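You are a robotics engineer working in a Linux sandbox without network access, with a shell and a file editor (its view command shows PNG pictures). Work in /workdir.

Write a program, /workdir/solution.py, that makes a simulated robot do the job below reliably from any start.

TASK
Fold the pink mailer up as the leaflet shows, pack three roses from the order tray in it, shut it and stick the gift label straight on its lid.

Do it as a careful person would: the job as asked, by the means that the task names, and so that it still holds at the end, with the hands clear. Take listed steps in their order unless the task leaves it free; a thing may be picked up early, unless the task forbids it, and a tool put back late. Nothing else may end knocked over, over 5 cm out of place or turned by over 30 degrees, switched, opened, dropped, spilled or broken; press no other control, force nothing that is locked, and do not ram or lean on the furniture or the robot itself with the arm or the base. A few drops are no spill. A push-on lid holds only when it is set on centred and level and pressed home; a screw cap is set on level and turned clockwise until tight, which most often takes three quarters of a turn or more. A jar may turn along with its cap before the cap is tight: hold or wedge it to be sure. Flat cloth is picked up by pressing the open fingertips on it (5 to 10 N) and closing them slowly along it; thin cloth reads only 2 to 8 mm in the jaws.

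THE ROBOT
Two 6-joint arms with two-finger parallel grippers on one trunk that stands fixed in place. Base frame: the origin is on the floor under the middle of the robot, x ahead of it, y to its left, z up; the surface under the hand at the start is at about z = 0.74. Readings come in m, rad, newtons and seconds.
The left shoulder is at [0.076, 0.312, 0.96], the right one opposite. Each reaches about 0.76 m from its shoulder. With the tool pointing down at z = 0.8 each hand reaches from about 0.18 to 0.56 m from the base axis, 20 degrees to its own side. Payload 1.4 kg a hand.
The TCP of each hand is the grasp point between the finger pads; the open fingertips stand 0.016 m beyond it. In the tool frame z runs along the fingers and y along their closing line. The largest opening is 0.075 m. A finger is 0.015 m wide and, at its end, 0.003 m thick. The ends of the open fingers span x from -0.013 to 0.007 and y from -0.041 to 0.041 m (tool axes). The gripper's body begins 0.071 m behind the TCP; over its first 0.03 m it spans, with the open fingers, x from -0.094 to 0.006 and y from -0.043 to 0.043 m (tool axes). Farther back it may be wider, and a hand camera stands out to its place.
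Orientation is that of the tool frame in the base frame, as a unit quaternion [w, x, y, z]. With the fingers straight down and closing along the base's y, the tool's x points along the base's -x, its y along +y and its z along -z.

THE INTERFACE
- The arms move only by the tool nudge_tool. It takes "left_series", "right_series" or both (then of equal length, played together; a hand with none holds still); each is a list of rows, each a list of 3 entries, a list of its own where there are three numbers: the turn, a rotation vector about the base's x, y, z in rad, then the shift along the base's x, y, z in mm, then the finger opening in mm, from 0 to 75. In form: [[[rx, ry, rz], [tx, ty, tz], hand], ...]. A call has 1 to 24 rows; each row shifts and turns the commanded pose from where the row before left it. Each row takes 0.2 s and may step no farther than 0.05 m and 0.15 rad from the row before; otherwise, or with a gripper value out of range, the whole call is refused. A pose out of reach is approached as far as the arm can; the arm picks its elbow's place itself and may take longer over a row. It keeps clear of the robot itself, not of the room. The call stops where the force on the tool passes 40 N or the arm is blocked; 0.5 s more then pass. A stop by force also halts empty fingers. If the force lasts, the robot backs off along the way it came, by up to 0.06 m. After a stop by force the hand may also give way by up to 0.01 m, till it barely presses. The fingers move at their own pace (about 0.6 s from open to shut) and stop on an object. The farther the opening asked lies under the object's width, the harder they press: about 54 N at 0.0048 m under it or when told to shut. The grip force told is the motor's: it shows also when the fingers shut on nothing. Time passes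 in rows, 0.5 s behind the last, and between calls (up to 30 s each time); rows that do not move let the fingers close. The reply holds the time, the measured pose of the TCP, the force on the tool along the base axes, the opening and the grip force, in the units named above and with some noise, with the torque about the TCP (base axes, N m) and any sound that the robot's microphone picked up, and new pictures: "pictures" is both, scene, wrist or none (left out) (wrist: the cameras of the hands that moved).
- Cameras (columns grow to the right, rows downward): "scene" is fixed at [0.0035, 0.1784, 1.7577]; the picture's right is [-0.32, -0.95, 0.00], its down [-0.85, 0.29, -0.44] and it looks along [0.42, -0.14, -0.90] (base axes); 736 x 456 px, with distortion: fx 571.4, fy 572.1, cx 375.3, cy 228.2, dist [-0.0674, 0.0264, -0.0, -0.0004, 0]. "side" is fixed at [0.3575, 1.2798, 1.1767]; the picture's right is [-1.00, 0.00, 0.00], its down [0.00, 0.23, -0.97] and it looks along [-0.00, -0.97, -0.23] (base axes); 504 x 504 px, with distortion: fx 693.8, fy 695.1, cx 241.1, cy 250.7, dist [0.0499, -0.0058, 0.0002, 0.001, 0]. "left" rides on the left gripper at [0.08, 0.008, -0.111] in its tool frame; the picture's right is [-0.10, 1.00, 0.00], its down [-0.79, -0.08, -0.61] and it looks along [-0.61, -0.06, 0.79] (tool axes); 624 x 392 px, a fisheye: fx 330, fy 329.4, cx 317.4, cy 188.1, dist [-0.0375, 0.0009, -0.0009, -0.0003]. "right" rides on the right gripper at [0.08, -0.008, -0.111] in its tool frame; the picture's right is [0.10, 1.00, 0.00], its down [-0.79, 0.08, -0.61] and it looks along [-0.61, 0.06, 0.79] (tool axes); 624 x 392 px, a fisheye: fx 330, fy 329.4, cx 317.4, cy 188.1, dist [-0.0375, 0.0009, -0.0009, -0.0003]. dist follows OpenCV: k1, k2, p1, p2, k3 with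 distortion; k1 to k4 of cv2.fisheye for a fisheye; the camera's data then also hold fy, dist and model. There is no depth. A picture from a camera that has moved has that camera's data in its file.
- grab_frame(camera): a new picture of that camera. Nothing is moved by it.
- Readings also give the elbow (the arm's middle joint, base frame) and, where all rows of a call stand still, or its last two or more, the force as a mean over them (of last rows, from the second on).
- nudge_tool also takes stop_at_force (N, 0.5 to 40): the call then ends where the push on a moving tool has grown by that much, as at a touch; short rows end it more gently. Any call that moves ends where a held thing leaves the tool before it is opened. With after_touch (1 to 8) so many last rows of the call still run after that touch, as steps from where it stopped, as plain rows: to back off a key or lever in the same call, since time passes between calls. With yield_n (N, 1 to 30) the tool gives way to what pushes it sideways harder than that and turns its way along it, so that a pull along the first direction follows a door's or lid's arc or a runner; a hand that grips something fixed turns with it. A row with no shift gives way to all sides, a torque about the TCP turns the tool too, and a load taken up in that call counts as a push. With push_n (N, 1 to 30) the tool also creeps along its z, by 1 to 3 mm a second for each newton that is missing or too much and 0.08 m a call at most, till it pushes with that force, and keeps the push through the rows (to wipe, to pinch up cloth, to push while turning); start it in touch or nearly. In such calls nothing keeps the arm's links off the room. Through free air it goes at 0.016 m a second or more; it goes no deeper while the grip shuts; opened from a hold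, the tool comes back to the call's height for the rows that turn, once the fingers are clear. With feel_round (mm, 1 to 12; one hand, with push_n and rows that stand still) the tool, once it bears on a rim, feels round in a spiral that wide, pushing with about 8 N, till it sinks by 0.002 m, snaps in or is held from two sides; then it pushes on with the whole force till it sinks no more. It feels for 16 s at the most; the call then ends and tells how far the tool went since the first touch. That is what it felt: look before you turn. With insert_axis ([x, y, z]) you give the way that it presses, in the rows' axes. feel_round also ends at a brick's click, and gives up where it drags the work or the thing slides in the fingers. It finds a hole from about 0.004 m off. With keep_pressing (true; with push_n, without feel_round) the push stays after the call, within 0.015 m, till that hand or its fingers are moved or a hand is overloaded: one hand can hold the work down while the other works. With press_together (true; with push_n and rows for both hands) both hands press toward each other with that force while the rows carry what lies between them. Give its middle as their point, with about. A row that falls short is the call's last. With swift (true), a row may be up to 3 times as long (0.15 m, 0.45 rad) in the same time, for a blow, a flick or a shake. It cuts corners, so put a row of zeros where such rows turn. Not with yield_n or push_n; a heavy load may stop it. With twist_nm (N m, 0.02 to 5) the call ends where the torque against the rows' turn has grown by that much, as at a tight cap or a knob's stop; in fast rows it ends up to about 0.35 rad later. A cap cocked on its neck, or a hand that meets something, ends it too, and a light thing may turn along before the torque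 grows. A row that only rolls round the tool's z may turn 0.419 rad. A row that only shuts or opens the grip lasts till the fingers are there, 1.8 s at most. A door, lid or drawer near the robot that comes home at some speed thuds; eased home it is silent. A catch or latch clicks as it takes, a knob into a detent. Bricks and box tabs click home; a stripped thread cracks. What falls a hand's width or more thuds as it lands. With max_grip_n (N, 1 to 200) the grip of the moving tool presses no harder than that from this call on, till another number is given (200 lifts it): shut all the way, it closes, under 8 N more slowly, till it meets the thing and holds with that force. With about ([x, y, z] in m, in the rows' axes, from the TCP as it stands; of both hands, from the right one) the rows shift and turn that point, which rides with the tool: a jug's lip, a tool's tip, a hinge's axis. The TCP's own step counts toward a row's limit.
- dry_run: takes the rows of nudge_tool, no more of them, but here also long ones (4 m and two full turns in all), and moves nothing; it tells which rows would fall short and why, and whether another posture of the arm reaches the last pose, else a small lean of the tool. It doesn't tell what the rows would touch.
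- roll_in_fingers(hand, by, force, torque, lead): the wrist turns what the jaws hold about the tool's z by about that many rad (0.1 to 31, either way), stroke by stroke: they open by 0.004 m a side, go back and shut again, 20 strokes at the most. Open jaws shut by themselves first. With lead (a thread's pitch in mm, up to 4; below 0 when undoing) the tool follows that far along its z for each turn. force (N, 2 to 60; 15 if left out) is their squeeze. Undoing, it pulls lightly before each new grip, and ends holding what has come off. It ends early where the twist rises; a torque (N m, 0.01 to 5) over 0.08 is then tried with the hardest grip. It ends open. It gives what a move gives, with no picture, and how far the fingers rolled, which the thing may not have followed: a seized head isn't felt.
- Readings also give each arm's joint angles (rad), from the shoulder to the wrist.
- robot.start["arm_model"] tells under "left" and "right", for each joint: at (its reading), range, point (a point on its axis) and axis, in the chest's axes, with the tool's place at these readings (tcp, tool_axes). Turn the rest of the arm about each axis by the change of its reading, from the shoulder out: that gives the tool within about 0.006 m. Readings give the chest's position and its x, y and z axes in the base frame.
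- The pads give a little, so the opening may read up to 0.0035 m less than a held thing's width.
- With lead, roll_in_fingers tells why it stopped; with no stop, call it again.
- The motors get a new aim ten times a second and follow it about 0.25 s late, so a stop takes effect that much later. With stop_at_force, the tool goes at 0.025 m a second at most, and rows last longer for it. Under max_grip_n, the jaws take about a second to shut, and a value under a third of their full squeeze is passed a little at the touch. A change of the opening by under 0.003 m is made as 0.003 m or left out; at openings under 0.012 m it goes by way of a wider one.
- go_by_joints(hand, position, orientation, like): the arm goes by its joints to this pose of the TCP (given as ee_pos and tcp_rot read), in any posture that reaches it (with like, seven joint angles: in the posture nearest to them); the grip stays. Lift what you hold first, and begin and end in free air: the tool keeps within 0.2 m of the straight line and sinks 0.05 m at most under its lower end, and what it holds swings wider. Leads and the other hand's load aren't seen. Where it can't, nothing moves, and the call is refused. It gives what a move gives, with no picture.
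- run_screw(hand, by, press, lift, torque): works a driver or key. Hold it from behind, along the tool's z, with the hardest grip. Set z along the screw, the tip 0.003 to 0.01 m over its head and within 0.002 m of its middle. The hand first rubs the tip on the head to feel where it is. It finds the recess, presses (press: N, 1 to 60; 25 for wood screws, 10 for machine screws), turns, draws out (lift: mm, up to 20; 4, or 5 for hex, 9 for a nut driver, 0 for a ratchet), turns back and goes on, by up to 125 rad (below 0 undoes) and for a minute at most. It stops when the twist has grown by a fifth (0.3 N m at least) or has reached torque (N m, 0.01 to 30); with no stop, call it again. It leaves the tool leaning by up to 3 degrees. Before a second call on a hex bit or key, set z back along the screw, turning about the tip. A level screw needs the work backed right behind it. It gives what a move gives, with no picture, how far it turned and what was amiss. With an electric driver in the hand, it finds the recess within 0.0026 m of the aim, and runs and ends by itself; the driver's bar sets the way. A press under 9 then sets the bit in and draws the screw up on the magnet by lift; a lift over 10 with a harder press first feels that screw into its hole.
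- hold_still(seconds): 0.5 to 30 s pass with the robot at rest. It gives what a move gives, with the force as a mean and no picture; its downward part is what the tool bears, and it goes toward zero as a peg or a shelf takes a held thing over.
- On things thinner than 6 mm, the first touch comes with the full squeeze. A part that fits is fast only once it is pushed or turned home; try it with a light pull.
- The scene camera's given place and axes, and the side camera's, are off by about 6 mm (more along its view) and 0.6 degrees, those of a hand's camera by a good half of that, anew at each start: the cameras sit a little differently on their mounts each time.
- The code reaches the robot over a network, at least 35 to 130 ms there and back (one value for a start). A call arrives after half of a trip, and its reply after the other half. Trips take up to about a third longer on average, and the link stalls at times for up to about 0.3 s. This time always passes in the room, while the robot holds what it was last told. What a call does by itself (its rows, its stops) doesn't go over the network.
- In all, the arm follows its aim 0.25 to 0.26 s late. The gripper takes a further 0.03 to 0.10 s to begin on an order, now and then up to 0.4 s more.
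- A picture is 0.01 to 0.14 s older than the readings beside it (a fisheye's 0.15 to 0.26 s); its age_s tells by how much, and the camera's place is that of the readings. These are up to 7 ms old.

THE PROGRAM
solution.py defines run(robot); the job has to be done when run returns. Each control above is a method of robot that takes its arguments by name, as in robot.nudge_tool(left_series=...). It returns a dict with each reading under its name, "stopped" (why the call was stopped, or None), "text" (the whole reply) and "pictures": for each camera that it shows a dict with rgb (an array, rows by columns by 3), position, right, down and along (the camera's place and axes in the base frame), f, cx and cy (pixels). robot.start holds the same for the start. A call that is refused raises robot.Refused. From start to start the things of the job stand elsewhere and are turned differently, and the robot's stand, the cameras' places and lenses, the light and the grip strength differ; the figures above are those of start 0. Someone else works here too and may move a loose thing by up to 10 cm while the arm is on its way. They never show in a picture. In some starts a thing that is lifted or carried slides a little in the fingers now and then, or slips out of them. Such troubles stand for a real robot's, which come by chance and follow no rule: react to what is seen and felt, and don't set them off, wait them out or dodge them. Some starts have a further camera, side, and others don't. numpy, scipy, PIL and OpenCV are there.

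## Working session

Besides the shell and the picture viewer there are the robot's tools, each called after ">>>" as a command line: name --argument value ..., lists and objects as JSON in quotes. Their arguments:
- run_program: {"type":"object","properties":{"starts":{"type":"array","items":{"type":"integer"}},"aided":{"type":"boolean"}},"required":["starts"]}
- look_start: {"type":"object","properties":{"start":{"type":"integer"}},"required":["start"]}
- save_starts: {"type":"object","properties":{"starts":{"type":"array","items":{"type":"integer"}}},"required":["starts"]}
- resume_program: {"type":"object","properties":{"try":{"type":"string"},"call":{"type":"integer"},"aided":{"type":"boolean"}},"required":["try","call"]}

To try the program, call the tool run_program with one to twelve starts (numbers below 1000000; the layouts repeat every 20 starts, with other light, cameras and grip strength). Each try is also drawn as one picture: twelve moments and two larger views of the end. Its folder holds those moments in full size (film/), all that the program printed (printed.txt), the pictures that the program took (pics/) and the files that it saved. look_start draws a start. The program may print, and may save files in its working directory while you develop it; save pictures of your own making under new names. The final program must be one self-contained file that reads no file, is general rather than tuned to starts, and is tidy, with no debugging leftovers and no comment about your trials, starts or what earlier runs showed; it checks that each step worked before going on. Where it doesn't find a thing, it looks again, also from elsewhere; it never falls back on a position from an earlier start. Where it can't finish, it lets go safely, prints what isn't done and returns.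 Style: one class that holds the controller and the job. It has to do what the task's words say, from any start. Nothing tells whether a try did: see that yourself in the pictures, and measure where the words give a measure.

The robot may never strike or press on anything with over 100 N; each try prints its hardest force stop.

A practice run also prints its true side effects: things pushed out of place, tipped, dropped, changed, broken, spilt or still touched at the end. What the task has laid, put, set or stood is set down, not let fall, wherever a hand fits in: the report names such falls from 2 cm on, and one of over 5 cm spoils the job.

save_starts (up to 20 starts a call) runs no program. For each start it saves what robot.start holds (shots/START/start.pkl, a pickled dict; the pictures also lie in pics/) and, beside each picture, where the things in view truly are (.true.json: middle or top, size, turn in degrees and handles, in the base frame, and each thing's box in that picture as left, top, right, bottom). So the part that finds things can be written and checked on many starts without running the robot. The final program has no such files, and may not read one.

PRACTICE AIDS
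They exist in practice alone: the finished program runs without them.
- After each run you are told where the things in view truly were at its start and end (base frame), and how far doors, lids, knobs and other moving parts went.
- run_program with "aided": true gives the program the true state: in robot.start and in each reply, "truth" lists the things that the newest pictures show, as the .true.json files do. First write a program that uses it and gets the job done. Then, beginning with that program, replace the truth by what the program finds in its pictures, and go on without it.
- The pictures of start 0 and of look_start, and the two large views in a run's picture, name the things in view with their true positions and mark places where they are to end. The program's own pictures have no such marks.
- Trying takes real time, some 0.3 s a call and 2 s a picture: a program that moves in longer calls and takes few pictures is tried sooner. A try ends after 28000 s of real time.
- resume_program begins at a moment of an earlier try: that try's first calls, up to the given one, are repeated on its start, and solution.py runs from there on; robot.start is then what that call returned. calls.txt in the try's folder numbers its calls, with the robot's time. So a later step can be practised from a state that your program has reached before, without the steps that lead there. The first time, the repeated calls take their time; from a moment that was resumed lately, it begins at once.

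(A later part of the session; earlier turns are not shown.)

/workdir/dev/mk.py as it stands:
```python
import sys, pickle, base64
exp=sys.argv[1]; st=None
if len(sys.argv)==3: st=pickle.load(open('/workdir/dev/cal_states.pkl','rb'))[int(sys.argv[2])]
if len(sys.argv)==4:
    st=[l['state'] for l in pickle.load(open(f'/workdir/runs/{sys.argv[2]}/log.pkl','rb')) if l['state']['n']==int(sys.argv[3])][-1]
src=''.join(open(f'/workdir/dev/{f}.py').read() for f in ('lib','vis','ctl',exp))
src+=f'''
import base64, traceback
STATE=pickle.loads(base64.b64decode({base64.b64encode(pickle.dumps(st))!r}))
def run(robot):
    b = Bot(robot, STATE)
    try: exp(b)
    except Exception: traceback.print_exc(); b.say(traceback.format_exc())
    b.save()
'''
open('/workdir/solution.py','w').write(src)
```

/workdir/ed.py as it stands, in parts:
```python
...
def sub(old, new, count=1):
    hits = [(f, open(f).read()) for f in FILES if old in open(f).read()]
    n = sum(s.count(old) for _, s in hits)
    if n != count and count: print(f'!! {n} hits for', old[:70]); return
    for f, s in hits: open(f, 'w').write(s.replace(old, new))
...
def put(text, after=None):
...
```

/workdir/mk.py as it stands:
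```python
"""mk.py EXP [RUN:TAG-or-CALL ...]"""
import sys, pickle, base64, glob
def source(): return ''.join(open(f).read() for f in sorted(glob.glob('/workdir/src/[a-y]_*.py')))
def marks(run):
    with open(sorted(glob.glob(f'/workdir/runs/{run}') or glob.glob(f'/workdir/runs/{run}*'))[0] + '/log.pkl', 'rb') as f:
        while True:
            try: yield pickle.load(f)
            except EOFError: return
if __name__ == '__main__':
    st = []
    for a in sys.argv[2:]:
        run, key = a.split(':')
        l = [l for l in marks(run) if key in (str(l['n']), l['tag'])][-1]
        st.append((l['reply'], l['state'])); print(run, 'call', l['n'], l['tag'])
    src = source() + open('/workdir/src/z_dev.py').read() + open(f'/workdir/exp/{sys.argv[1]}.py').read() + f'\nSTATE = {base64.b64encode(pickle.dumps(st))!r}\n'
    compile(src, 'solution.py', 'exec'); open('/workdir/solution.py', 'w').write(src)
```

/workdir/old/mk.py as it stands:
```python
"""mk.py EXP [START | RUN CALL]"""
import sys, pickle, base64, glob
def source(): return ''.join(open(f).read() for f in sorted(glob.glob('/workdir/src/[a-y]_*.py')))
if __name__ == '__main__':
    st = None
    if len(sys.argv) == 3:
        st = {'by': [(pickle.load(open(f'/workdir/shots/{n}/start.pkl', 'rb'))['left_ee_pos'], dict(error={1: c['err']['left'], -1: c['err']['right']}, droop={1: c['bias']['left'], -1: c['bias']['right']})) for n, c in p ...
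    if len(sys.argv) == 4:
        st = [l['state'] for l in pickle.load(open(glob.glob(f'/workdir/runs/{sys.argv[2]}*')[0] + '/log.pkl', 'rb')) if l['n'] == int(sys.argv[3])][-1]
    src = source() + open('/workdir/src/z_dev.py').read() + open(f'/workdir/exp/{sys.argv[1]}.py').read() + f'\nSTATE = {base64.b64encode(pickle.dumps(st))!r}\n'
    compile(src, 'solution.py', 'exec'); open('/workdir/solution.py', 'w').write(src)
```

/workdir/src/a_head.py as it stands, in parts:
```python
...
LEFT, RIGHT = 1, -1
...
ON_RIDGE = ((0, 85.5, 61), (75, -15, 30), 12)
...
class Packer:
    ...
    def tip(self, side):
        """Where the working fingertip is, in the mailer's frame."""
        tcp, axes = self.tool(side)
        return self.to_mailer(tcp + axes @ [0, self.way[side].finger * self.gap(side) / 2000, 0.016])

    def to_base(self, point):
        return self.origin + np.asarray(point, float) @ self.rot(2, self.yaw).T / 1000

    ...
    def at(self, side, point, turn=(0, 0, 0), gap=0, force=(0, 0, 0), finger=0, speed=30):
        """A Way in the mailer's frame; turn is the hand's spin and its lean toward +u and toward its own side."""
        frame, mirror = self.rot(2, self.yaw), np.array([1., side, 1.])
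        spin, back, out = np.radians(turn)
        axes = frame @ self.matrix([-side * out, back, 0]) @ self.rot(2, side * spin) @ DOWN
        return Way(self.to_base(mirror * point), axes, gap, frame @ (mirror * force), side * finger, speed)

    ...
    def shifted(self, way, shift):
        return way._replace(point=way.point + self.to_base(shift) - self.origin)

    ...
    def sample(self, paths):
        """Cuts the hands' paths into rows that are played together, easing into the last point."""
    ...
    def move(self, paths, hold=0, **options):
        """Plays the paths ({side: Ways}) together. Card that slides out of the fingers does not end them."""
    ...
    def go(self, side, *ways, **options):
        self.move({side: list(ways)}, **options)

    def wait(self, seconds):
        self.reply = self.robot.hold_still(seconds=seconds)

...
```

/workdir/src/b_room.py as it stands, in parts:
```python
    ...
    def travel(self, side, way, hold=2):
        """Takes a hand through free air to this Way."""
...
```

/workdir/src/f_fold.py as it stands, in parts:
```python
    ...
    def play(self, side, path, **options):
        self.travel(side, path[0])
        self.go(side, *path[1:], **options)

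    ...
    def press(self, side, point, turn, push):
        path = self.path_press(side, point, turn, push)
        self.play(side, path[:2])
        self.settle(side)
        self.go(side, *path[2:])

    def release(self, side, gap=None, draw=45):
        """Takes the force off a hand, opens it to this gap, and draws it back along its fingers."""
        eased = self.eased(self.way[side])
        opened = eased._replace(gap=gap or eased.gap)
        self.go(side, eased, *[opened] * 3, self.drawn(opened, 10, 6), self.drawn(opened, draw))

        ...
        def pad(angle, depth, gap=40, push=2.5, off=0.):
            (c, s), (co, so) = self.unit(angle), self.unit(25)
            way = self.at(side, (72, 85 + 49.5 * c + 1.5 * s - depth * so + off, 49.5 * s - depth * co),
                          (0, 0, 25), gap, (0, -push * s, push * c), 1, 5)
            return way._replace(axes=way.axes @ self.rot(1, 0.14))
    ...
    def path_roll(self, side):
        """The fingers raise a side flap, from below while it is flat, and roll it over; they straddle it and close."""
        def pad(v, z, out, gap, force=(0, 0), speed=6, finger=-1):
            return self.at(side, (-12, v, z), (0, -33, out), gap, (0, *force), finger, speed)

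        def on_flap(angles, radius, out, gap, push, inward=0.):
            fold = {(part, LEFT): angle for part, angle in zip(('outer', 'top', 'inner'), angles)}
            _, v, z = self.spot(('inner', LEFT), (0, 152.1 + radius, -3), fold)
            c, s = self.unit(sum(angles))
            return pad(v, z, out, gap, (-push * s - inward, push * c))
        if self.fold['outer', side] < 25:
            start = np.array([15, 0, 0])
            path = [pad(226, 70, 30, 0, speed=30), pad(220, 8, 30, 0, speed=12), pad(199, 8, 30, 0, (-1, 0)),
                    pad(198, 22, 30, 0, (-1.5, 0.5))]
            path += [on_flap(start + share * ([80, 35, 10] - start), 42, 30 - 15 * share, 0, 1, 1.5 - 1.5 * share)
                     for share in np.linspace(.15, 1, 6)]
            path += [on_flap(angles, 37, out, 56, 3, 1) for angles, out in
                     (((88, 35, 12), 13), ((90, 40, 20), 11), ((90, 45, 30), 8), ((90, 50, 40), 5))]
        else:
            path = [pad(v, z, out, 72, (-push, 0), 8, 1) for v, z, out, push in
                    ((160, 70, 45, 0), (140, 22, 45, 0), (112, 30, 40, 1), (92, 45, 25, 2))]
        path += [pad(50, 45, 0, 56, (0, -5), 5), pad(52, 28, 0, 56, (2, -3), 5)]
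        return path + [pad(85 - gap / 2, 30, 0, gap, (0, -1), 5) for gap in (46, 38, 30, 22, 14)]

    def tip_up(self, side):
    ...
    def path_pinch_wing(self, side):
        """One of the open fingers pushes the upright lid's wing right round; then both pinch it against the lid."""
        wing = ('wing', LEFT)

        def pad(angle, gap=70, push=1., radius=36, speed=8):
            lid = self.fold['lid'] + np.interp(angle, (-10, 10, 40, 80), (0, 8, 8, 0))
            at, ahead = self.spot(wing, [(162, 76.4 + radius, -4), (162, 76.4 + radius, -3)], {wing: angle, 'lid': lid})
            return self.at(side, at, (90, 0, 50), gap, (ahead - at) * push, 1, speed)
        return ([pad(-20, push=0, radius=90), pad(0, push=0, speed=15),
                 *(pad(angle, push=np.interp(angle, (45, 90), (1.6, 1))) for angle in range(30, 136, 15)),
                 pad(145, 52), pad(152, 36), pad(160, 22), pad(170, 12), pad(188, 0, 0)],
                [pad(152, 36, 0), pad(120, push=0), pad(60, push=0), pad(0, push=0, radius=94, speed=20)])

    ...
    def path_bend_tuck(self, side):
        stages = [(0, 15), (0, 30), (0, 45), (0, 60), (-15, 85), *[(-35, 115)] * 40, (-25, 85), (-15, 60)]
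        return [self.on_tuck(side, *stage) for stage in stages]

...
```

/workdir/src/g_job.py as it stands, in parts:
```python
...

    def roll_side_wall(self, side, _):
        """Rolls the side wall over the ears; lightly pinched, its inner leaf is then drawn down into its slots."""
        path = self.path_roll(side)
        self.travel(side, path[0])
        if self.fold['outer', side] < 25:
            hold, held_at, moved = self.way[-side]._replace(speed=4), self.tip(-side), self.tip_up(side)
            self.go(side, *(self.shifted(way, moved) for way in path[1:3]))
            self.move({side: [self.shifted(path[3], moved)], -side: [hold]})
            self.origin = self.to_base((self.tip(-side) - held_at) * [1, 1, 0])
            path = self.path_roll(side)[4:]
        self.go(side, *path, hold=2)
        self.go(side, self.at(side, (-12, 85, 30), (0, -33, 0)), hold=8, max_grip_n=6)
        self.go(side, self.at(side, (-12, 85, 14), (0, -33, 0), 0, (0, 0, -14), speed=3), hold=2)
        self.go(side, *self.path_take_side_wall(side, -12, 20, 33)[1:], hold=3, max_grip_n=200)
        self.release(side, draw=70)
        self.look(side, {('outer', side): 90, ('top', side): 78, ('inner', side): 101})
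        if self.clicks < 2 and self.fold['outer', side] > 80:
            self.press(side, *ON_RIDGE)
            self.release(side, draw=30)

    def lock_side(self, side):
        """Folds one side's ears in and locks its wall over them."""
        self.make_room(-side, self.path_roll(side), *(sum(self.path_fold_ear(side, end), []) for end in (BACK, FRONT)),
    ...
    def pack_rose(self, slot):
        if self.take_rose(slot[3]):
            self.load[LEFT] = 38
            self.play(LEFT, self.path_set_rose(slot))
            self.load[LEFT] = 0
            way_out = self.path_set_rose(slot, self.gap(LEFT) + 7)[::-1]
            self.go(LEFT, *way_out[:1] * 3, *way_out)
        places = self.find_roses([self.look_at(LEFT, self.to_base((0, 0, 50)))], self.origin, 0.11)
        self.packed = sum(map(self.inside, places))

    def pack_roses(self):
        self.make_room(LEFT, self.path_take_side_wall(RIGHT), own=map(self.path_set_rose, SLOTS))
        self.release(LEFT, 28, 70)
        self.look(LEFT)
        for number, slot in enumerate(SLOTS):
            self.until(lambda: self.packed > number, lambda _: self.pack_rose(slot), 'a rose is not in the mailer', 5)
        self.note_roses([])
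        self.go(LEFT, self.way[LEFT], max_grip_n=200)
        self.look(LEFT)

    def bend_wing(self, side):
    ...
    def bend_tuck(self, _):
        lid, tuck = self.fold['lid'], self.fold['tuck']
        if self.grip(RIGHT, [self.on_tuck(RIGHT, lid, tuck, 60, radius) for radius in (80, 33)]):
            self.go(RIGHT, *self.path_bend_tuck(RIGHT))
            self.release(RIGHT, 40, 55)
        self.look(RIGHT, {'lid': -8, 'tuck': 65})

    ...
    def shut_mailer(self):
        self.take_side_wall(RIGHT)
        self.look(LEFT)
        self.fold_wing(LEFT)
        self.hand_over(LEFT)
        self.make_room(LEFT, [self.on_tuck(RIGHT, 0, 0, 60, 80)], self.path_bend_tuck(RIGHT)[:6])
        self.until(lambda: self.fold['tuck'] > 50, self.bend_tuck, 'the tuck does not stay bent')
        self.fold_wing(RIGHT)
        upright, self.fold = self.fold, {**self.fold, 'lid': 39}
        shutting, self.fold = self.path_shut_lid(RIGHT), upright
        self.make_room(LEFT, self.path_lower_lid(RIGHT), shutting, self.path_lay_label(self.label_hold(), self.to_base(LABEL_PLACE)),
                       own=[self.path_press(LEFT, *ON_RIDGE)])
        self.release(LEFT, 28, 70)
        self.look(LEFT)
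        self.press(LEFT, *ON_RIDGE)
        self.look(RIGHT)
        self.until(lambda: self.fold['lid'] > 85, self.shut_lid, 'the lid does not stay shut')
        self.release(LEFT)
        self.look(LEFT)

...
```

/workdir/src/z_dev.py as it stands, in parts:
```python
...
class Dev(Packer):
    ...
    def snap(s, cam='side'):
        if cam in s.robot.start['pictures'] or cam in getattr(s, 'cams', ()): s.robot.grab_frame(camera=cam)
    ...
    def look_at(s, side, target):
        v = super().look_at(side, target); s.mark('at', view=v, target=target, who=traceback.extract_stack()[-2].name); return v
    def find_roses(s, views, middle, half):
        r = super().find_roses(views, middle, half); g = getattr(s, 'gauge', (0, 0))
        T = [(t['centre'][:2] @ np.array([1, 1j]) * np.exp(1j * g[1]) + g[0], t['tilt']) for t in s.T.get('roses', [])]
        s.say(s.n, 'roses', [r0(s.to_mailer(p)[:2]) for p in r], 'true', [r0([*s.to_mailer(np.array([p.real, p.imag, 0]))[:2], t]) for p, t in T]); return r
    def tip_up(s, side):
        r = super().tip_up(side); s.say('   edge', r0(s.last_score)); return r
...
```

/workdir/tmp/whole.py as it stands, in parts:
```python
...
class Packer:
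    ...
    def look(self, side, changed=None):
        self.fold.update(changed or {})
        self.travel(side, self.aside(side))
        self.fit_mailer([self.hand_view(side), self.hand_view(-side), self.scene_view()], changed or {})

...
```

```bash
cd /workdir && for r in 076_start5 076_start9; do echo == $r; grep -A1 -E "pinch_wing|bend_wing" runs/$r/log.txt | cut -c1-200 | grep -v '^--' | head -0; awk '/===== pack_roses/{f=1} f' runs/$r/log.txt | cut -c1-170 | grep -v -E "meet the other|settle" | head -75; done
```

```text
== 076_start5
===== pack_roses 412 772.7
413 travel bw=89 fw=89 l=-2
414 play r [-22,-84,39] d=[0,1,1] F=[-4,0,2] g=25.8 
415 grip r [-21,-84,39] d=[1,1,1] F=[-4,-1,1] g=8.7 box=[0,2,0] l=-1 riw=99
416 hold_down r [-22,-85,39] d=[-1,-1,-1] F=[1,1,2] g=8.7 
417 travel box=[0,1,0]
422 LOOK shut_mailer 
place [385,-37,9] [388,-32,-5] [1576,7]
424 hold_down r [-21,-86,40] d=[1,1,1] F=[2,3,1] g=8.7 
425 slide r [-36,-70,39] d=[2,4,1] F=[-2,-1,2] g=8.7 box=[4,9,-13]
426 hold_down r [-21,-82,39] d=[-1,1,0] F=[-3,-1,8] g=8.7 box=[0,5,0]
432 LOOK make_room 
434 play l [55,106,118] d=[-2,-2,1] F=[0,1,2] g=50.2 bw=90 l=-2
436 grip l [57,109,117] d=[0,1,0] F=[-5,-1,-1] g=2.0 
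438 bend_wing l [38,101,119] d=[1,0,0] F=[-4,1,-1] g=2.0 box=[1,0,0] bw=89 llw=39
439 release l [4,146,175] d=[0,0,-1] F=[1,-1,-1] g=30.1 llw=38
445 LOOK bend_wing 
448 play l [51,43,109] d=[-6,4,0] F=[-6,3,2] g=7.1 box=[0,-1,0] bw=87 fw=90 l=-1 llw=172 riw=100
449 pinch_wing l [59,170,110] d=[0,-1,0] F=[-4,-2,0] g=70.4 box=[1,-1,-1] bw=89 llw=58 riw=99
455 LOOK pinch_wing 
458 play l [48,43,108] d=[-8,3,-2] F=[-6,5,1] g=6.8 bw=87 l=0 llw=172 riw=100
459 pinch_wing l [58,171,111] d=[-1,1,1] F=[-4,-1,0] g=70.0 bw=89 l=-1 llw=62
465 LOOK pinch_wing 
469 play l [49,43,109] d=[-6,3,0] F=[-6,3,2] g=7.1 box=[0,-1,0] llw=172
470 pinch_wing l [59,172,109] d=[1,1,-1] F=[-5,-2,1] g=69.5 box=[0,0,0] l=-2 llw=102
476 LOOK pinch_wing 
place [390,-29,-5] None [36,2]
478 play l [-22,84,39] d=[0,-1,1] F=[-4,2,1] g=26.5 bw=90
479 grip l [-21,86,40] d=[1,1,2] F=[-4,2,2] g=8.7 fw=89 lwt=84
480 hold_down l [-23,83,38] d=[-2,-2,-1] F=[-2,0,2] g=8.7 
481 release r [-64,-86,96] d=[0,-1,0] F=[1,0,-2] g=27.5 fw=90 l=-4 riw=98
482 travel bw=89 l=-2
487 LOOK hand_over 
place [390,-30,-5] [402,-27,4] [440,6]
489 hold_down l [-23,85,39] d=[1,1,1] F=[3,-1,3] g=8.7 
490 slide l [-25,85,40] d=[0,3,1] F=[-2,4,3] g=8.7 box=[10,6,9] l=-1
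491 hold_down l [-25,86,39] d=[-1,0,-1] F=[2,-2,7] g=8.7 box=[-2,3,0]
497 LOOK make_room 
499 play r [59,-25,198] d=[0,0,2] F=[3,0,2] g=59.8 
502 grip r [57,-23,194] d=[-2,2,-2] F=[6,0,1] g=2.0 l=0 tk=-1
505 bend_tuck r [58,-24,182] d=[-2,1,-1] F=[0,1,0] g=2.0 box=[1,1,0] l=-12 tk=58
506 release r [25,-52,213] d=[-1,1,-4] F=[4,1,-1] g=39.9 l=-11
507 travel l=-12
512 LOOK bend_tuck box=[0,1,0]
place [401,-24,4] [377,-3,0] [2291,60]
514 hold_down l [-22,85,40] d=[1,2,1] F=[2,-4,1] g=8.7 
515 slide l [-38,105,40] d=[0,-1,0] F=[2,-4,0] g=8.7 box=[-22,18,-4] lwt=83
516 hold_down l [-22,79,41] d=[0,-3,1] F=[-4,1,9] g=8.8 box=[0,-4,0] tilt=2
517 travel tilt=0
522 LOOK make_room 
524 play r [68,-108,119] d=[1,0,2] F=[1,-1,2] g=50.5 bw=92 l=-18
526 grip r [67,-107,116] d=[0,1,0] F=[2,-1,1] g=2.0 
528 bend_wing r [48,-101,120] d=[0,1,-1] F=[-5,-2,0] g=2.0 lwt=84 rlw=38
529 release r [27,-147,180] d=[0,-1,-3] F=[0,1,-3] g=29.9 bw=90 l=-12
535 LOOK bend_wing 
538 play r [58,-46,112] d=[-7,-6,4] F=[-4,-6,6] g=7.8 box=[-1,2,-1] bw=85 l=-6 rlw=172
539 pinch_wing r [69,-169,109] d=[2,1,1] F=[-5,3,1] g=69.5 bw=89 l=-11 rlw=96
545 LOOK pinch_wing 
place [376,-5,-1] [371,-44,-12] [4136,494]
547 hold_down l [-24,85,38] d=[1,1,1] F=[1,-1,9] g=8.7 tilt=1
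548 slide l [-14,51,39] d=[-1,3,1] F=[-3,6,5] g=8.7 box=[-5,-36,-10] lwt=83 tilt=0
549 hold_down l [-27,85,40] d=[0,-1,1] F=[3,-3,7] g=8.7 box=[-2,2,1] tilt=1
555 LOOK make_room tilt=0
556 release l [-60,85,98] d=[-1,0,-1] F=[3,-1,0] g=27.7 liw=96
557 travel l=-12
562 LOOK shut_mailer 
563 travel l=-11
564 play l [0,85,69] d=[0,0,0] F=[0,1,3] g=0.0 
565 press l [-1,85,60] d=[-1,-1,-1] F=[0,1,14] g=0.0 
571 LOOK shut_mailer 
572 travel bw=90
574 play r [39,-8,154] d=[0,0,-1] F=[-5,-2,-2] g=0.0 bw=91 l=41
580 LOOK lower_lid 
584 play r [0,-8,100] d=[1,0,1] F=[0,-1,-2] g=60.4 bw=92 fw=89 l=91 tk=88
585 travel box=[1,0,0] bw=91
== 076_start9
===== pack_roses 444 857.0
445 travel l=-2
446 play r [-21,-85,39] d=[1,0,1] F=[-4,0,2] g=26.0 
447 grip r [-21,-85,39] d=[1,0,1] F=[-3,-1,1] g=8.6 box=[0,2,0] l=-1 rwt=82
448 hold_down r [-21,-83,39] d=[0,2,0] F=[-1,0,4] g=8.6 
449 travel box=[0,1,0]
454 LOOK shut_mailer 
place [394,-64,5] [393,-56,-8] [1319,7]
456 hold_down r [-21,-86,39] d=[0,-1,0] F=[-4,-3,3] g=8.6 
457 slide r [-39,-71,39] d=[0,-1,0] F=[-2,-3,3] g=8.6 box=[-2,10,-11]
458 hold_down r [-20,-83,38] d=[1,2,0] F=[-5,-1,8] g=8.8 box=[0,2,1]
464 LOOK make_room 
466 play l [55,106,118] d=[-1,-2,0] F=[2,0,1] g=49.6 bw=90 l=-3
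469 grip l [58,109,116] d=[1,1,-2] F=[5,0,2] g=2.2 
471 bend_wing l [37,103,117] d=[0,1,-1] F=[-5,1,0] g=2.2 l=-2 llw=39
472 release l [5,146,175] d=[1,0,-1] F=[4,-1,0] g=30.1 l=-1 llw=38
478 LOOK bend_wing 
481 play l [51,45,107] d=[-4,5,-2] F=[-5,4,1] g=7.1 bw=89 llw=172
482 pinch_wing l [58,171,111] d=[0,0,1] F=[-6,-1,0] g=70.3 llw=68
483 travel fw=90
488 LOOK pinch_wing 
491 play l [51,45,107] d=[-5,6,-3] F=[-6,5,2] g=6.7 box=[0,-1,0] bw=88 l=0 llw=172
492 pinch_wing l [60,171,109] d=[2,0,0] F=[-6,-1,0] g=69.6 bw=89 l=-2 llw=101
498 LOOK pinch_wing 
place [393,-55,-6] None [1,1]
500 play l [-21,84,39] d=[1,-1,1] F=[-3,1,1] g=26.0 bw=90 fw=89
502 grip l [-21,86,38] d=[1,1,0] F=[1,-1,2] g=8.6 lwt=82
503 hold_down l [-22,85,37] d=[-1,-2,0] F=[-3,1,11] g=8.6 
504 release r [-60,-84,96] d=[1,0,-1] F=[0,-1,-2] g=27.7 riw=97
505 travel bw=89
510 LOOK hand_over 
place [393,-55,-6] [406,-54,6] [361,8]
512 hold_down l [-21,84,38] d=[1,0,0] F=[-3,3,4] g=8.6 
513 slide l [-26,78,39] d=[2,-2,1] F=[-2,4,2] g=8.6 box=[14,1,13]
514 hold_down l [-22,82,38] d=[-1,0,-1] F=[-1,2,11] g=8.6 box=[1,-2,0]
520 LOOK make_room 
521 travel l=-1
522 play r [58,-25,194] d=[-2,0,-2] F=[5,0,1] g=60.4 bw=90
524 grip r [61,-24,198] d=[1,1,3] F=[-5,-1,-1] g=2.2 l=-2
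565 bend_tuck r [58,-24,187] d=[-1,1,4] F=[0,1,1] g=2.2 box=[2,0,1] bw=88 l=-13 tk=59
566 release r [27,-53,221] d=[1,0,4] F=[4,1,0] g=40.1 bw=89 l=-11 tk=58
567 travel l=-10
572 LOOK bend_tuck 
place [409,-56,7] [386,-19,-1] [6218,14]
574 hold_down l [-22,85,38] d=[0,0,0] F=[-1,2,5] g=8.6 
575 slide l [-27,123,38] d=[0,-4,1] F=[1,-5,0] g=8.6 box=[-20,36,-9]
576 hold_down l [-22,80,38] d=[0,0,0] F=[-2,3,10] g=8.6 box=[-2,-5,-1]
582 LOOK make_room 
584 play r [65,-108,117] d=[0,0,1] F=[0,-1,2] g=49.7 bw=90 l=-11
585 grip r [65,-108,116] d=[0,0,0] F=[1,-1,1] g=2.2 
587 bend_wing r [46,-101,120] d=[-1,0,-1] F=[-4,0,-1] g=2.2 lwt=83 rlw=39
588 release r [22,-146,182] d=[-1,0,0] F=[-1,0,-3] g=30.1 l=-10 rlw=38
594 LOOK bend_wing 
597 play r [55,-43,111] d=[-8,-3,2] F=[-6,-4,4] g=7.4 box=[2,1,1] bw=89 l=-3 lwt=82 rlw=172
598 pinch_wing r [65,-169,111] d=[0,1,2] F=[-4,2,0] g=69.8 l=-9 rlw=70
604 LOOK pinch_wing 
607 play r [54,-44,111] d=[-9,-4,2] F=[-6,-4,4] g=7.2 box=[1,1,0] bw=91 l=-3 rlw=172
608 pinch_wing r [66,-169,111] d=[0,1,2] F=[-6,3,1] g=69.8 bw=89 l=-9 rlw=75
614 LOOK pinch_wing 
618 play r [55,-44,113] d=[-8,-4,4] F=[-6,-3,4] g=7.4 bw=86 l=-4 rlw=172
619 pinch_wing r [65,-170,112] d=[-1,1,4] F=[-5,2,0] g=70.0 bw=89 l=-9 rlw=66
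625 LOOK pinch_wing 
EXC Failed('a wing of the lid does not stay folded in') ['shut_mailer:1448', 'fold_wing:1422', 'until:894']
end t 1172.6 cpu 38
```

```bash
cd /workdir && cat exp/x22.py | cut -c1-220; grep -l "llw\|rlw" runs/06*/log.txt | head -20
```

```text
class Exp(Dev):
    def exp(s):
        def go(h, *P, **k):
            if not s.go(h, *P, pictures='wrist' if 'tag' in k else 'none', **k): raise RuntimeError
        def w(h, z, gap, f=0, speed=25, u=-22): return s.at(h, (u, 85, z), (0, -38, 0), gap, (0, 0, -f), speed=speed)
        def hold(h):
            go(h, s.at(h, (-60, 180, 130), (0, -38, 10)), w(h, 85, 26, u=-40), w(h, 38, 26, speed=12)); go(h, w(h, 38, 0), w(h, 38, 0), w(h, 38, 0), w(h, 38, 0), w(h, 38, 0, 8), tag='hold')
        def free(h):
            go(h, w(h, 38, 0)); go(h, w(h, 38, 26), w(h, 38, 26), w(h, 85, 26, u=-40), s.at(h, (-60, 180, 130), (0, -38, 10)), s.aside(h))
        def wing(h):
            T = lambda a, g=0, d=0, **k: s.on_wing(h, a, g, 45, d, **k)
            go(h, T(0, 50, 90, speed=25), T(0, 50)); go(h, T(0), hold=4, tag='grip')
            go(h, *[T(a) for a in (15, 30, 45, 60, 75)], hold=10, tag='75')
            go(h, T(60), T(38), T(38, 30), T(38, 30, 80), s.aside(h), tag='off'); s.sync()
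            P = s.path_fold_wing(h)
            go(h, P[0], s.eased(P[2], speed=15), *P[4:], hold=4, tag='pinch')
            go(h, s.eased(P[13]), s.eased(P[10]), s.eased(P[6]), s.at(h, (52, 170, 110), (90, 0, 50), 70), s.aside(h), tag='off'); s.sync()
        s.sync(); hold(RIGHT); wing(LEFT); hold(LEFT); free(RIGHT); s.sync(); h = RIGHT
        T = lambda *a, **k: s.on_tuck(h, *a, **k)
        go(h, s.at(h, (40, 150, 250), (70, -15, 30)), T(0, 5, 60, 80, 25), T(0, 0, 60)); go(h, T(0, 0), hold=4, tag='grip')
        go(h, *[T(0, a) for a in (15, 30, 45, 60)], T(-15, 85), T(-35, 115), hold=40, tag='115')
        go(h, T(-25, 85), T(-15, 60), T(-15, 60, 40), T(-15, 60, 40, 80), s.at(h, (0, 150, 230), (70, -35, 30)), s.aside(h), tag='off'); s.sync()
        wing(RIGHT); s.snap('side')
runs/062_start5/log.txt
runs/063_start5/log.txt
runs/064_start5/log.txt
runs/065_start5/log.txt
runs/066_start5/log.txt
```

```bash
cd /workdir && cat > exp/w1.py <<'E'
class Exp(Dev):
    def exp(s):
        s.watch = 1; side = LEFT
        way_in, way_out = s.path_pinch_wing(side)
        s.play(side, way_in, hold=5); s.snap()
        for st in s.sample({side: way_out})[:16]:
            s.go(side, st[side]); s.snap()
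E
python3 mk.py w1 076_start9:478; python3 - <<'E'
import pickle
for n in range(20): print(n, 'side' in pickle.load(open(f'/workdir/shots/{n}/start.pkl','rb'))['pictures'], end='; ')
E
```

```text
076_start9 call 478 bend_wing
0 True; 1 True; 2 True; 3 True; 4 True; 5 True; 6 True; 7 True; 8 True; 9 True; 10 True; 11 True; 12 True; 13 True; 14 True; 15 True; 16 True; 17 True; 18 True; 19 True; 
```

>>> resume_program --try "076_start9" --call 478 --aided true

```text
start 9: the program ran to its end; ended at 943 s after 36 calls; force stops 0; side effects: gift mailer right side is still touched; gift mailer right inner is still touched; picture: runs/077_start9/film.png
truly, at the start (base frame, m): pink mailer middle [0.29, -0.06, 0.741], turned -62.0 degrees; rose middle [0.375, 0.263, 0.769], turned -44.0 degrees; pink mailer inside top [0.293, -0.058, 0.743], turned -62.0 degrees; rose middle [0.336, 0.328, 0.769], turned 26.0 degrees; rose middle [0.449, 0.277, 0.769], turned -114.0 degrees; gift label middle [0.401, -0.432, 0.815], turned -65.0 degrees; pink mailer right outer wall middle [0.345, -0.163, 0.741], turned to 0.0 degrees (shut 90.0, open 0.0); pink mailer back wall middle [0.363, -0.021, 0.741], turned to -0.0 degrees (shut 90.0, open 0.0); pink mailer right back ear middle [0.412, -0.117, 0.741], turned to 0.0 degrees (shut 90.0, open 0.0); pink mailer right wall top middle [0.36, -0.191, 0.741], turned to -0.0 degrees (shut 90.0, open 0.0); pink mailer front wall middle [0.217, -0.099, 0.741], turned to -0.0 degrees (shut 90.0, open 0.0); pink mailer right front ear middle [0.269, -0.194, 0.741], turned to -0.0 degrees (shut 90.0, open 0.0); pink mailer right inner wall middle [0.375, -0.219, 0.741], turned to -0.0 degrees (shut 90.0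, open 0.0); pink mailer lid middle [0.434, 0.017, 0.741], turned to -0.0 degrees (shut 90.0, open 0.0); pink mailer right lid wing middle [0.481, -0.069, 0.741], turned to 0.0 degrees (shut 90.0, open 0.0); pink mailer left back ear middle [0.31, 0.074, 0.741], turned to 0.0 degrees (shut 90.0, open 0.0)
truly, at the end (base frame, m): pink mailer middle [0.398, -0.053, 0.741], turned -97.0 degrees; rose middle [0.428, -0.057, 0.768], turned -131.0 degrees; rose middle [0.385, -0.102, 0.768], turned -160.0 degrees; rose middle [0.393, -0.022, 0.768], turned -20.0 degrees; gift label middle [0.401, -0.432, 0.815], turned -65.0 degrees; pink mailer right front ear middle [0.358, -0.133, 0.769], turned to 89.8 degrees (shut 90.0, open 0.0); pink mailer right wall top middle [0.388, -0.136, 0.799], turned to 82.1 degrees (shut 90.0, open 0.0); pink mailer right inner wall middle [0.389, -0.134, 0.771], turned to 98.3 degrees (shut 90.0, open 0.0); pink mailer right outer wall middle [0.388, -0.14, 0.77], turned to 90.3 degrees (shut 90.0, open 0.0); pink mailer front wall middle [0.344, -0.046, 0.77], turned to 89.5 degrees (shut 90.0, open 0.0); pink mailer right lid wing middle [0.443, -0.156, 0.852], turned to 0.0 degrees (shut 90.0, open 0.0); pink mailer left lid wing middle [0.443, 0.018, 0.852], turned to 95.5 degrees (shut 90.0, open 0.0); pink mailer back wall middle [0.452, -0.059, 0.77], turned to 89.1 degrees (shut 90.0, open 0.0); pink mailer lid middle [0.455, -0.059, 0.851], turned to -1.2 degrees (shut 90.0, open 0.0); pink mailer left wall top middle [0.408, 0.032, 0.799], turned to 81.3 degrees (shut 90.0, open 0.0); pink mailer left outer wall middle [0.409, 0.035, 0.77], turned to 89.6 degrees (shut 90.0, open 0.0)
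truly, parts that move: pink mailer right outer wall turns from 90 (shut) to 0 (open) degrees: 0 at the start, -0.1 to 90.4 on the way, 90.3 at the end; pink mailer back wall turns from 90 (shut) to 0 (open) degrees: -0 at the start, -0 to 160.8 on the way, 89.1 at the end; pink mailer right back ear turns from 90 (shut) to 0 (open) degrees: 0 at the start, -72.9 to 145 on the way, 89.8 at the end; pink mailer right wall top turns from 90 (shut) to 0 (open) degrees: -0 at the start, -0 to 98.1 on the way, 82.1 at the end; pink mailer front wall turns from 90 (shut) to 0 (open) degrees: -0 at the start, -0 to 89.5 on the way, 89.5 at the end; pink mailer right front ear turns from 90 (shut) to 0 (open) degrees: -0 at the start, -0 to 166 on the way, 89.8 at the end; pink mailer right inner wall turns from 90 (shut) to 0 (open) degrees: -0 at the start, -0 to 107.3 on the way, 98.3 at the end; pink mailer lid turns from 90 (shut) to 0 (open) degrees: -0 at the start, -2.6 to 10.6 on the way, -1.2 at the end
```

```bash
cd /workdir && ./lg; grep -h "wing" runs/076_start9/*.txt | grep turns | cut -c1-100 | head -3; ls runs/076_start9; C=4 S=0.6 ./mo left 17
```

```text
077_start9
481 play l [51,45,107] d=[-4,5,-2] F=[-6,3,2] g=7.1 bw=89 l=0 llw=172
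483 exp l [48,44,108] d=[0,1,-1] F=[4,0,1] g=12.4 l=-1 llw=166
485 exp l [38,45,105] d=[-4,0,-5] F=[5,-1,-2] g=24.2 bw=88 llw=152
487 exp l [31,47,105] d=[-3,0,-5] F=[4,-1,-3] g=36.4 llw=143
489 exp l [27,53,106] d=[-3,1,-4] F=[-6,-1,1] g=47.4 llw=134
491 exp l [25,58,109] d=[-1,0,-2] F=[-5,0,1] g=58.4 llw=127
493 exp l [22,64,110] d=[0,1,0] F=[-5,1,2] g=70.4 fw=90 llw=117
495 exp l [24,71,110] d=[2,0,0] F=[-4,1,0] g=70.4 llw=109
497 exp l [24,78,110] d=[1,0,0] F=[-6,0,1] g=70.4 llw=98
499 exp l [24,84,110] d=[1,-1,1] F=[-5,-1,1] g=70.4 bw=89 llw=96
501 exp l [25,92,109] d=[1,0,0] F=[-5,-1,0] g=70.4 
503 exp l [25,99,109] d=[1,0,1] F=[-5,-2,0] g=70.4 bw=88 l=0
505 exp l [37,118,109] d=[4,1,1] F=[-5,-1,1] g=70.4 
507 exp l [44,135,109] d=[3,1,0] F=[-5,0,1] g=70.4 
509 exp l [53,154,110] d=[4,2,1] F=[-5,0,0] g=70.4 bw=89 l=-2
511 exp l [56,164,110] d=[1,1,0] F=[-6,-1,0] g=70.4 l=-1
513 exp l [57,168,109] d=[0,0,-1] F=[-6,-2,1] g=70.4 
end t 942.5 cpu 2
calls.txt
film
film.png
log.pkl
log.txt
pics
printed.txt
solution.py
```

View /workdir/tmp/a.png

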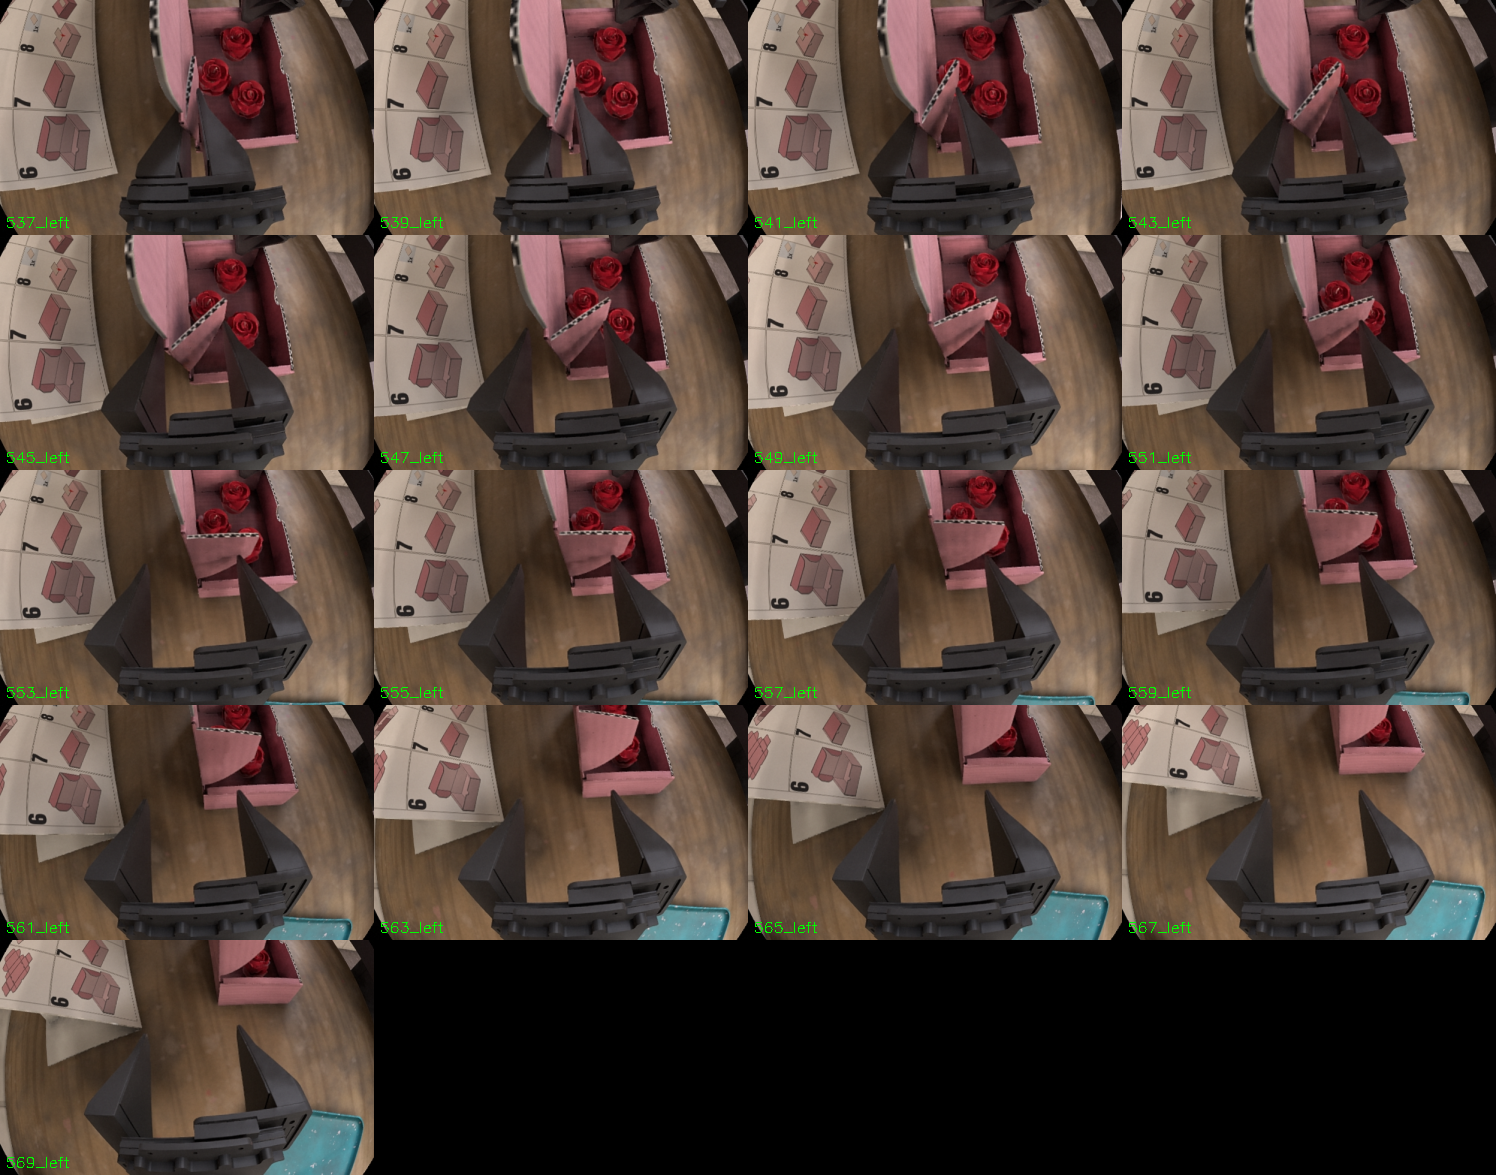

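```bash
cd /workdir && python3 - <<'E'
from ed import *
sub("""[pad(152, 36, 0), pad(120, push=0), pad(60, push=0), pad(0, push=0, radius=94, speed=20)])""",
"""[*(pad(angle, gap, 0, speed=2) for angle, gap in ((152, 36), (120, 70), (85, 70))),
                 pad(60, push=0), pad(0, push=0, radius=94, speed=20)])""")
sub("""        path += [pad(50, 45, 0, 56, (0, -5), 5), pad(52, 28, 0, 56, (2, -3), 5)]
        return path + [pad(85 - gap / 2, 30, 0, gap, (0, -1), 5) for gap in (46, 38, 30, 22, 14)]
""", """        path += [pad(50, 45, 0, 56, (0, -5), 5), pad(54, 34, 0, 56, (2, -3), 5)]
        return path + [pad(85 - gap / 2, 15 + 0.3 * gap, 0, gap, (0, -1.5), 3) for gap in (46, 38, 30, 22, 17, 13)]
""")
sub("""                    ((160, 70, 45, 0), (140, 22, 45, 0), (112, 30, 40, 1), (92, 45, 25, 2))]
""", """                    ((160, 70, 45, 0), (140, 22, 45, 0), (112, 30, 40, 1), (92, 45, 25, 2))]
            path += [pad(48, 62, 15, 56, (0, -1), 5)]
""")
put('''
    def roll_side_wall(self, side, _):
        """Rolls the side wall over the ears; the fingers then stroke its inner leaf down and pinch it into its slots."""
        path = self.path_roll(side)
        self.travel(side, path[0])
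        if self.fold['outer', side] < 25:
            hold, held_at, moved = self.way[-side]._replace(speed=4), self.tip(-side), self.tip_up(side)
            self.go(side, *(self.shifted(way, moved) for way in path[1:3]))
            self.move({side: [self.shifted(path[3], moved)], -side: [hold]})
            self.origin = self.to_base((self.tip(-side) - held_at) * [1, 1, 0])
            path = self.path_roll(side)[4:]
        self.go(side, *path)
        for stroke in range(4):
            if self.clicks < 2:
                self.go(side, *self.path_stroke(side)[0 if stroke else -1:], hold=6, max_grip_n=20)
        self.go(side, self.way[side]._replace(gap=26), hold=2, max_grip_n=200)
        self.release(side, draw=70)
        self.look(side, {('outer', side): 90, ('top', side): 78, ('inner', side): 101})
        if self.clicks < 2 and self.fold['outer', side] > 80:
            self.press(side, *ON_RIDGE)
            self.release(side, draw=30)
''')
put('''
    def path_stroke(self, side):
        return [self.at(side, (-12, 85, z), (0, -33, 0), gap, (0, 0, -push), speed=3)
                for z, gap, push in ((16, 20, 0), (42, 20, 0), (38, 12, 1), (19, 12, 2), (14, 0, 4))]
''', 'path_roll')
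sub("""        stages = [(0, 15), (0, 30), (0, 45), (0, 60), (-15, 85), *[(-35, 115)] * 40, (-25, 85), (-15, 60)]
""", """        stages = (0, 15), (0, 30), (0, 45), (0, 60), (-15, 85), (-35, 115), (-25, 85), (-15, 60)
""")
sub("""            self.go(RIGHT, *self.path_bend_tuck(RIGHT))
""", """            path = self.path_bend_tuck(RIGHT)
            self.go(RIGHT, *path[:-2])
            self.wait(8)
            self.go(RIGHT, *path[-2:])
""")
sub("self.path_bend_tuck(RIGHT)[:6]", "self.path_bend_tuck(RIGHT)")
sub("""        places = self.find_roses([self.look_at(LEFT, self.to_base((0, 0, 50)))], self.origin, 0.11)
        self.packed = sum(map(self.inside, places))
""", """        view = self.look_at(LEFT, self.to_base((0, 0, 50)))
        self.look(LEFT)
        self.packed = sum(map(self.inside, self.find_roses([view], self.origin, 0.11)))
""")
sub("""        self.go(LEFT, self.way[LEFT], max_grip_n=200)
        self.look(LEFT)
""", """        self.go(LEFT, self.way[LEFT], max_grip_n=200)
""")
E
python3 mk.py y2; T=300 python3 dry.py 3
```

```text
_label l [2,-20,74] d=[0,-2,3] F=[1,0,-1] g=24.0 
646 stick_label l [-14,-19,71] d=[-1,-1,0] F=[1,0,-1] g=24.0 
647 stick_label l [-28,-20,74] d=[0,-2,3] F=[1,0,-1] g=24.0 
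648 release l [-22,-1,116] d=[2,1,3] F=[1,0,-1] g=24.0 
===== stick_label 652 988.2000000000751
end t 988.2000000000751 cpu 32
```

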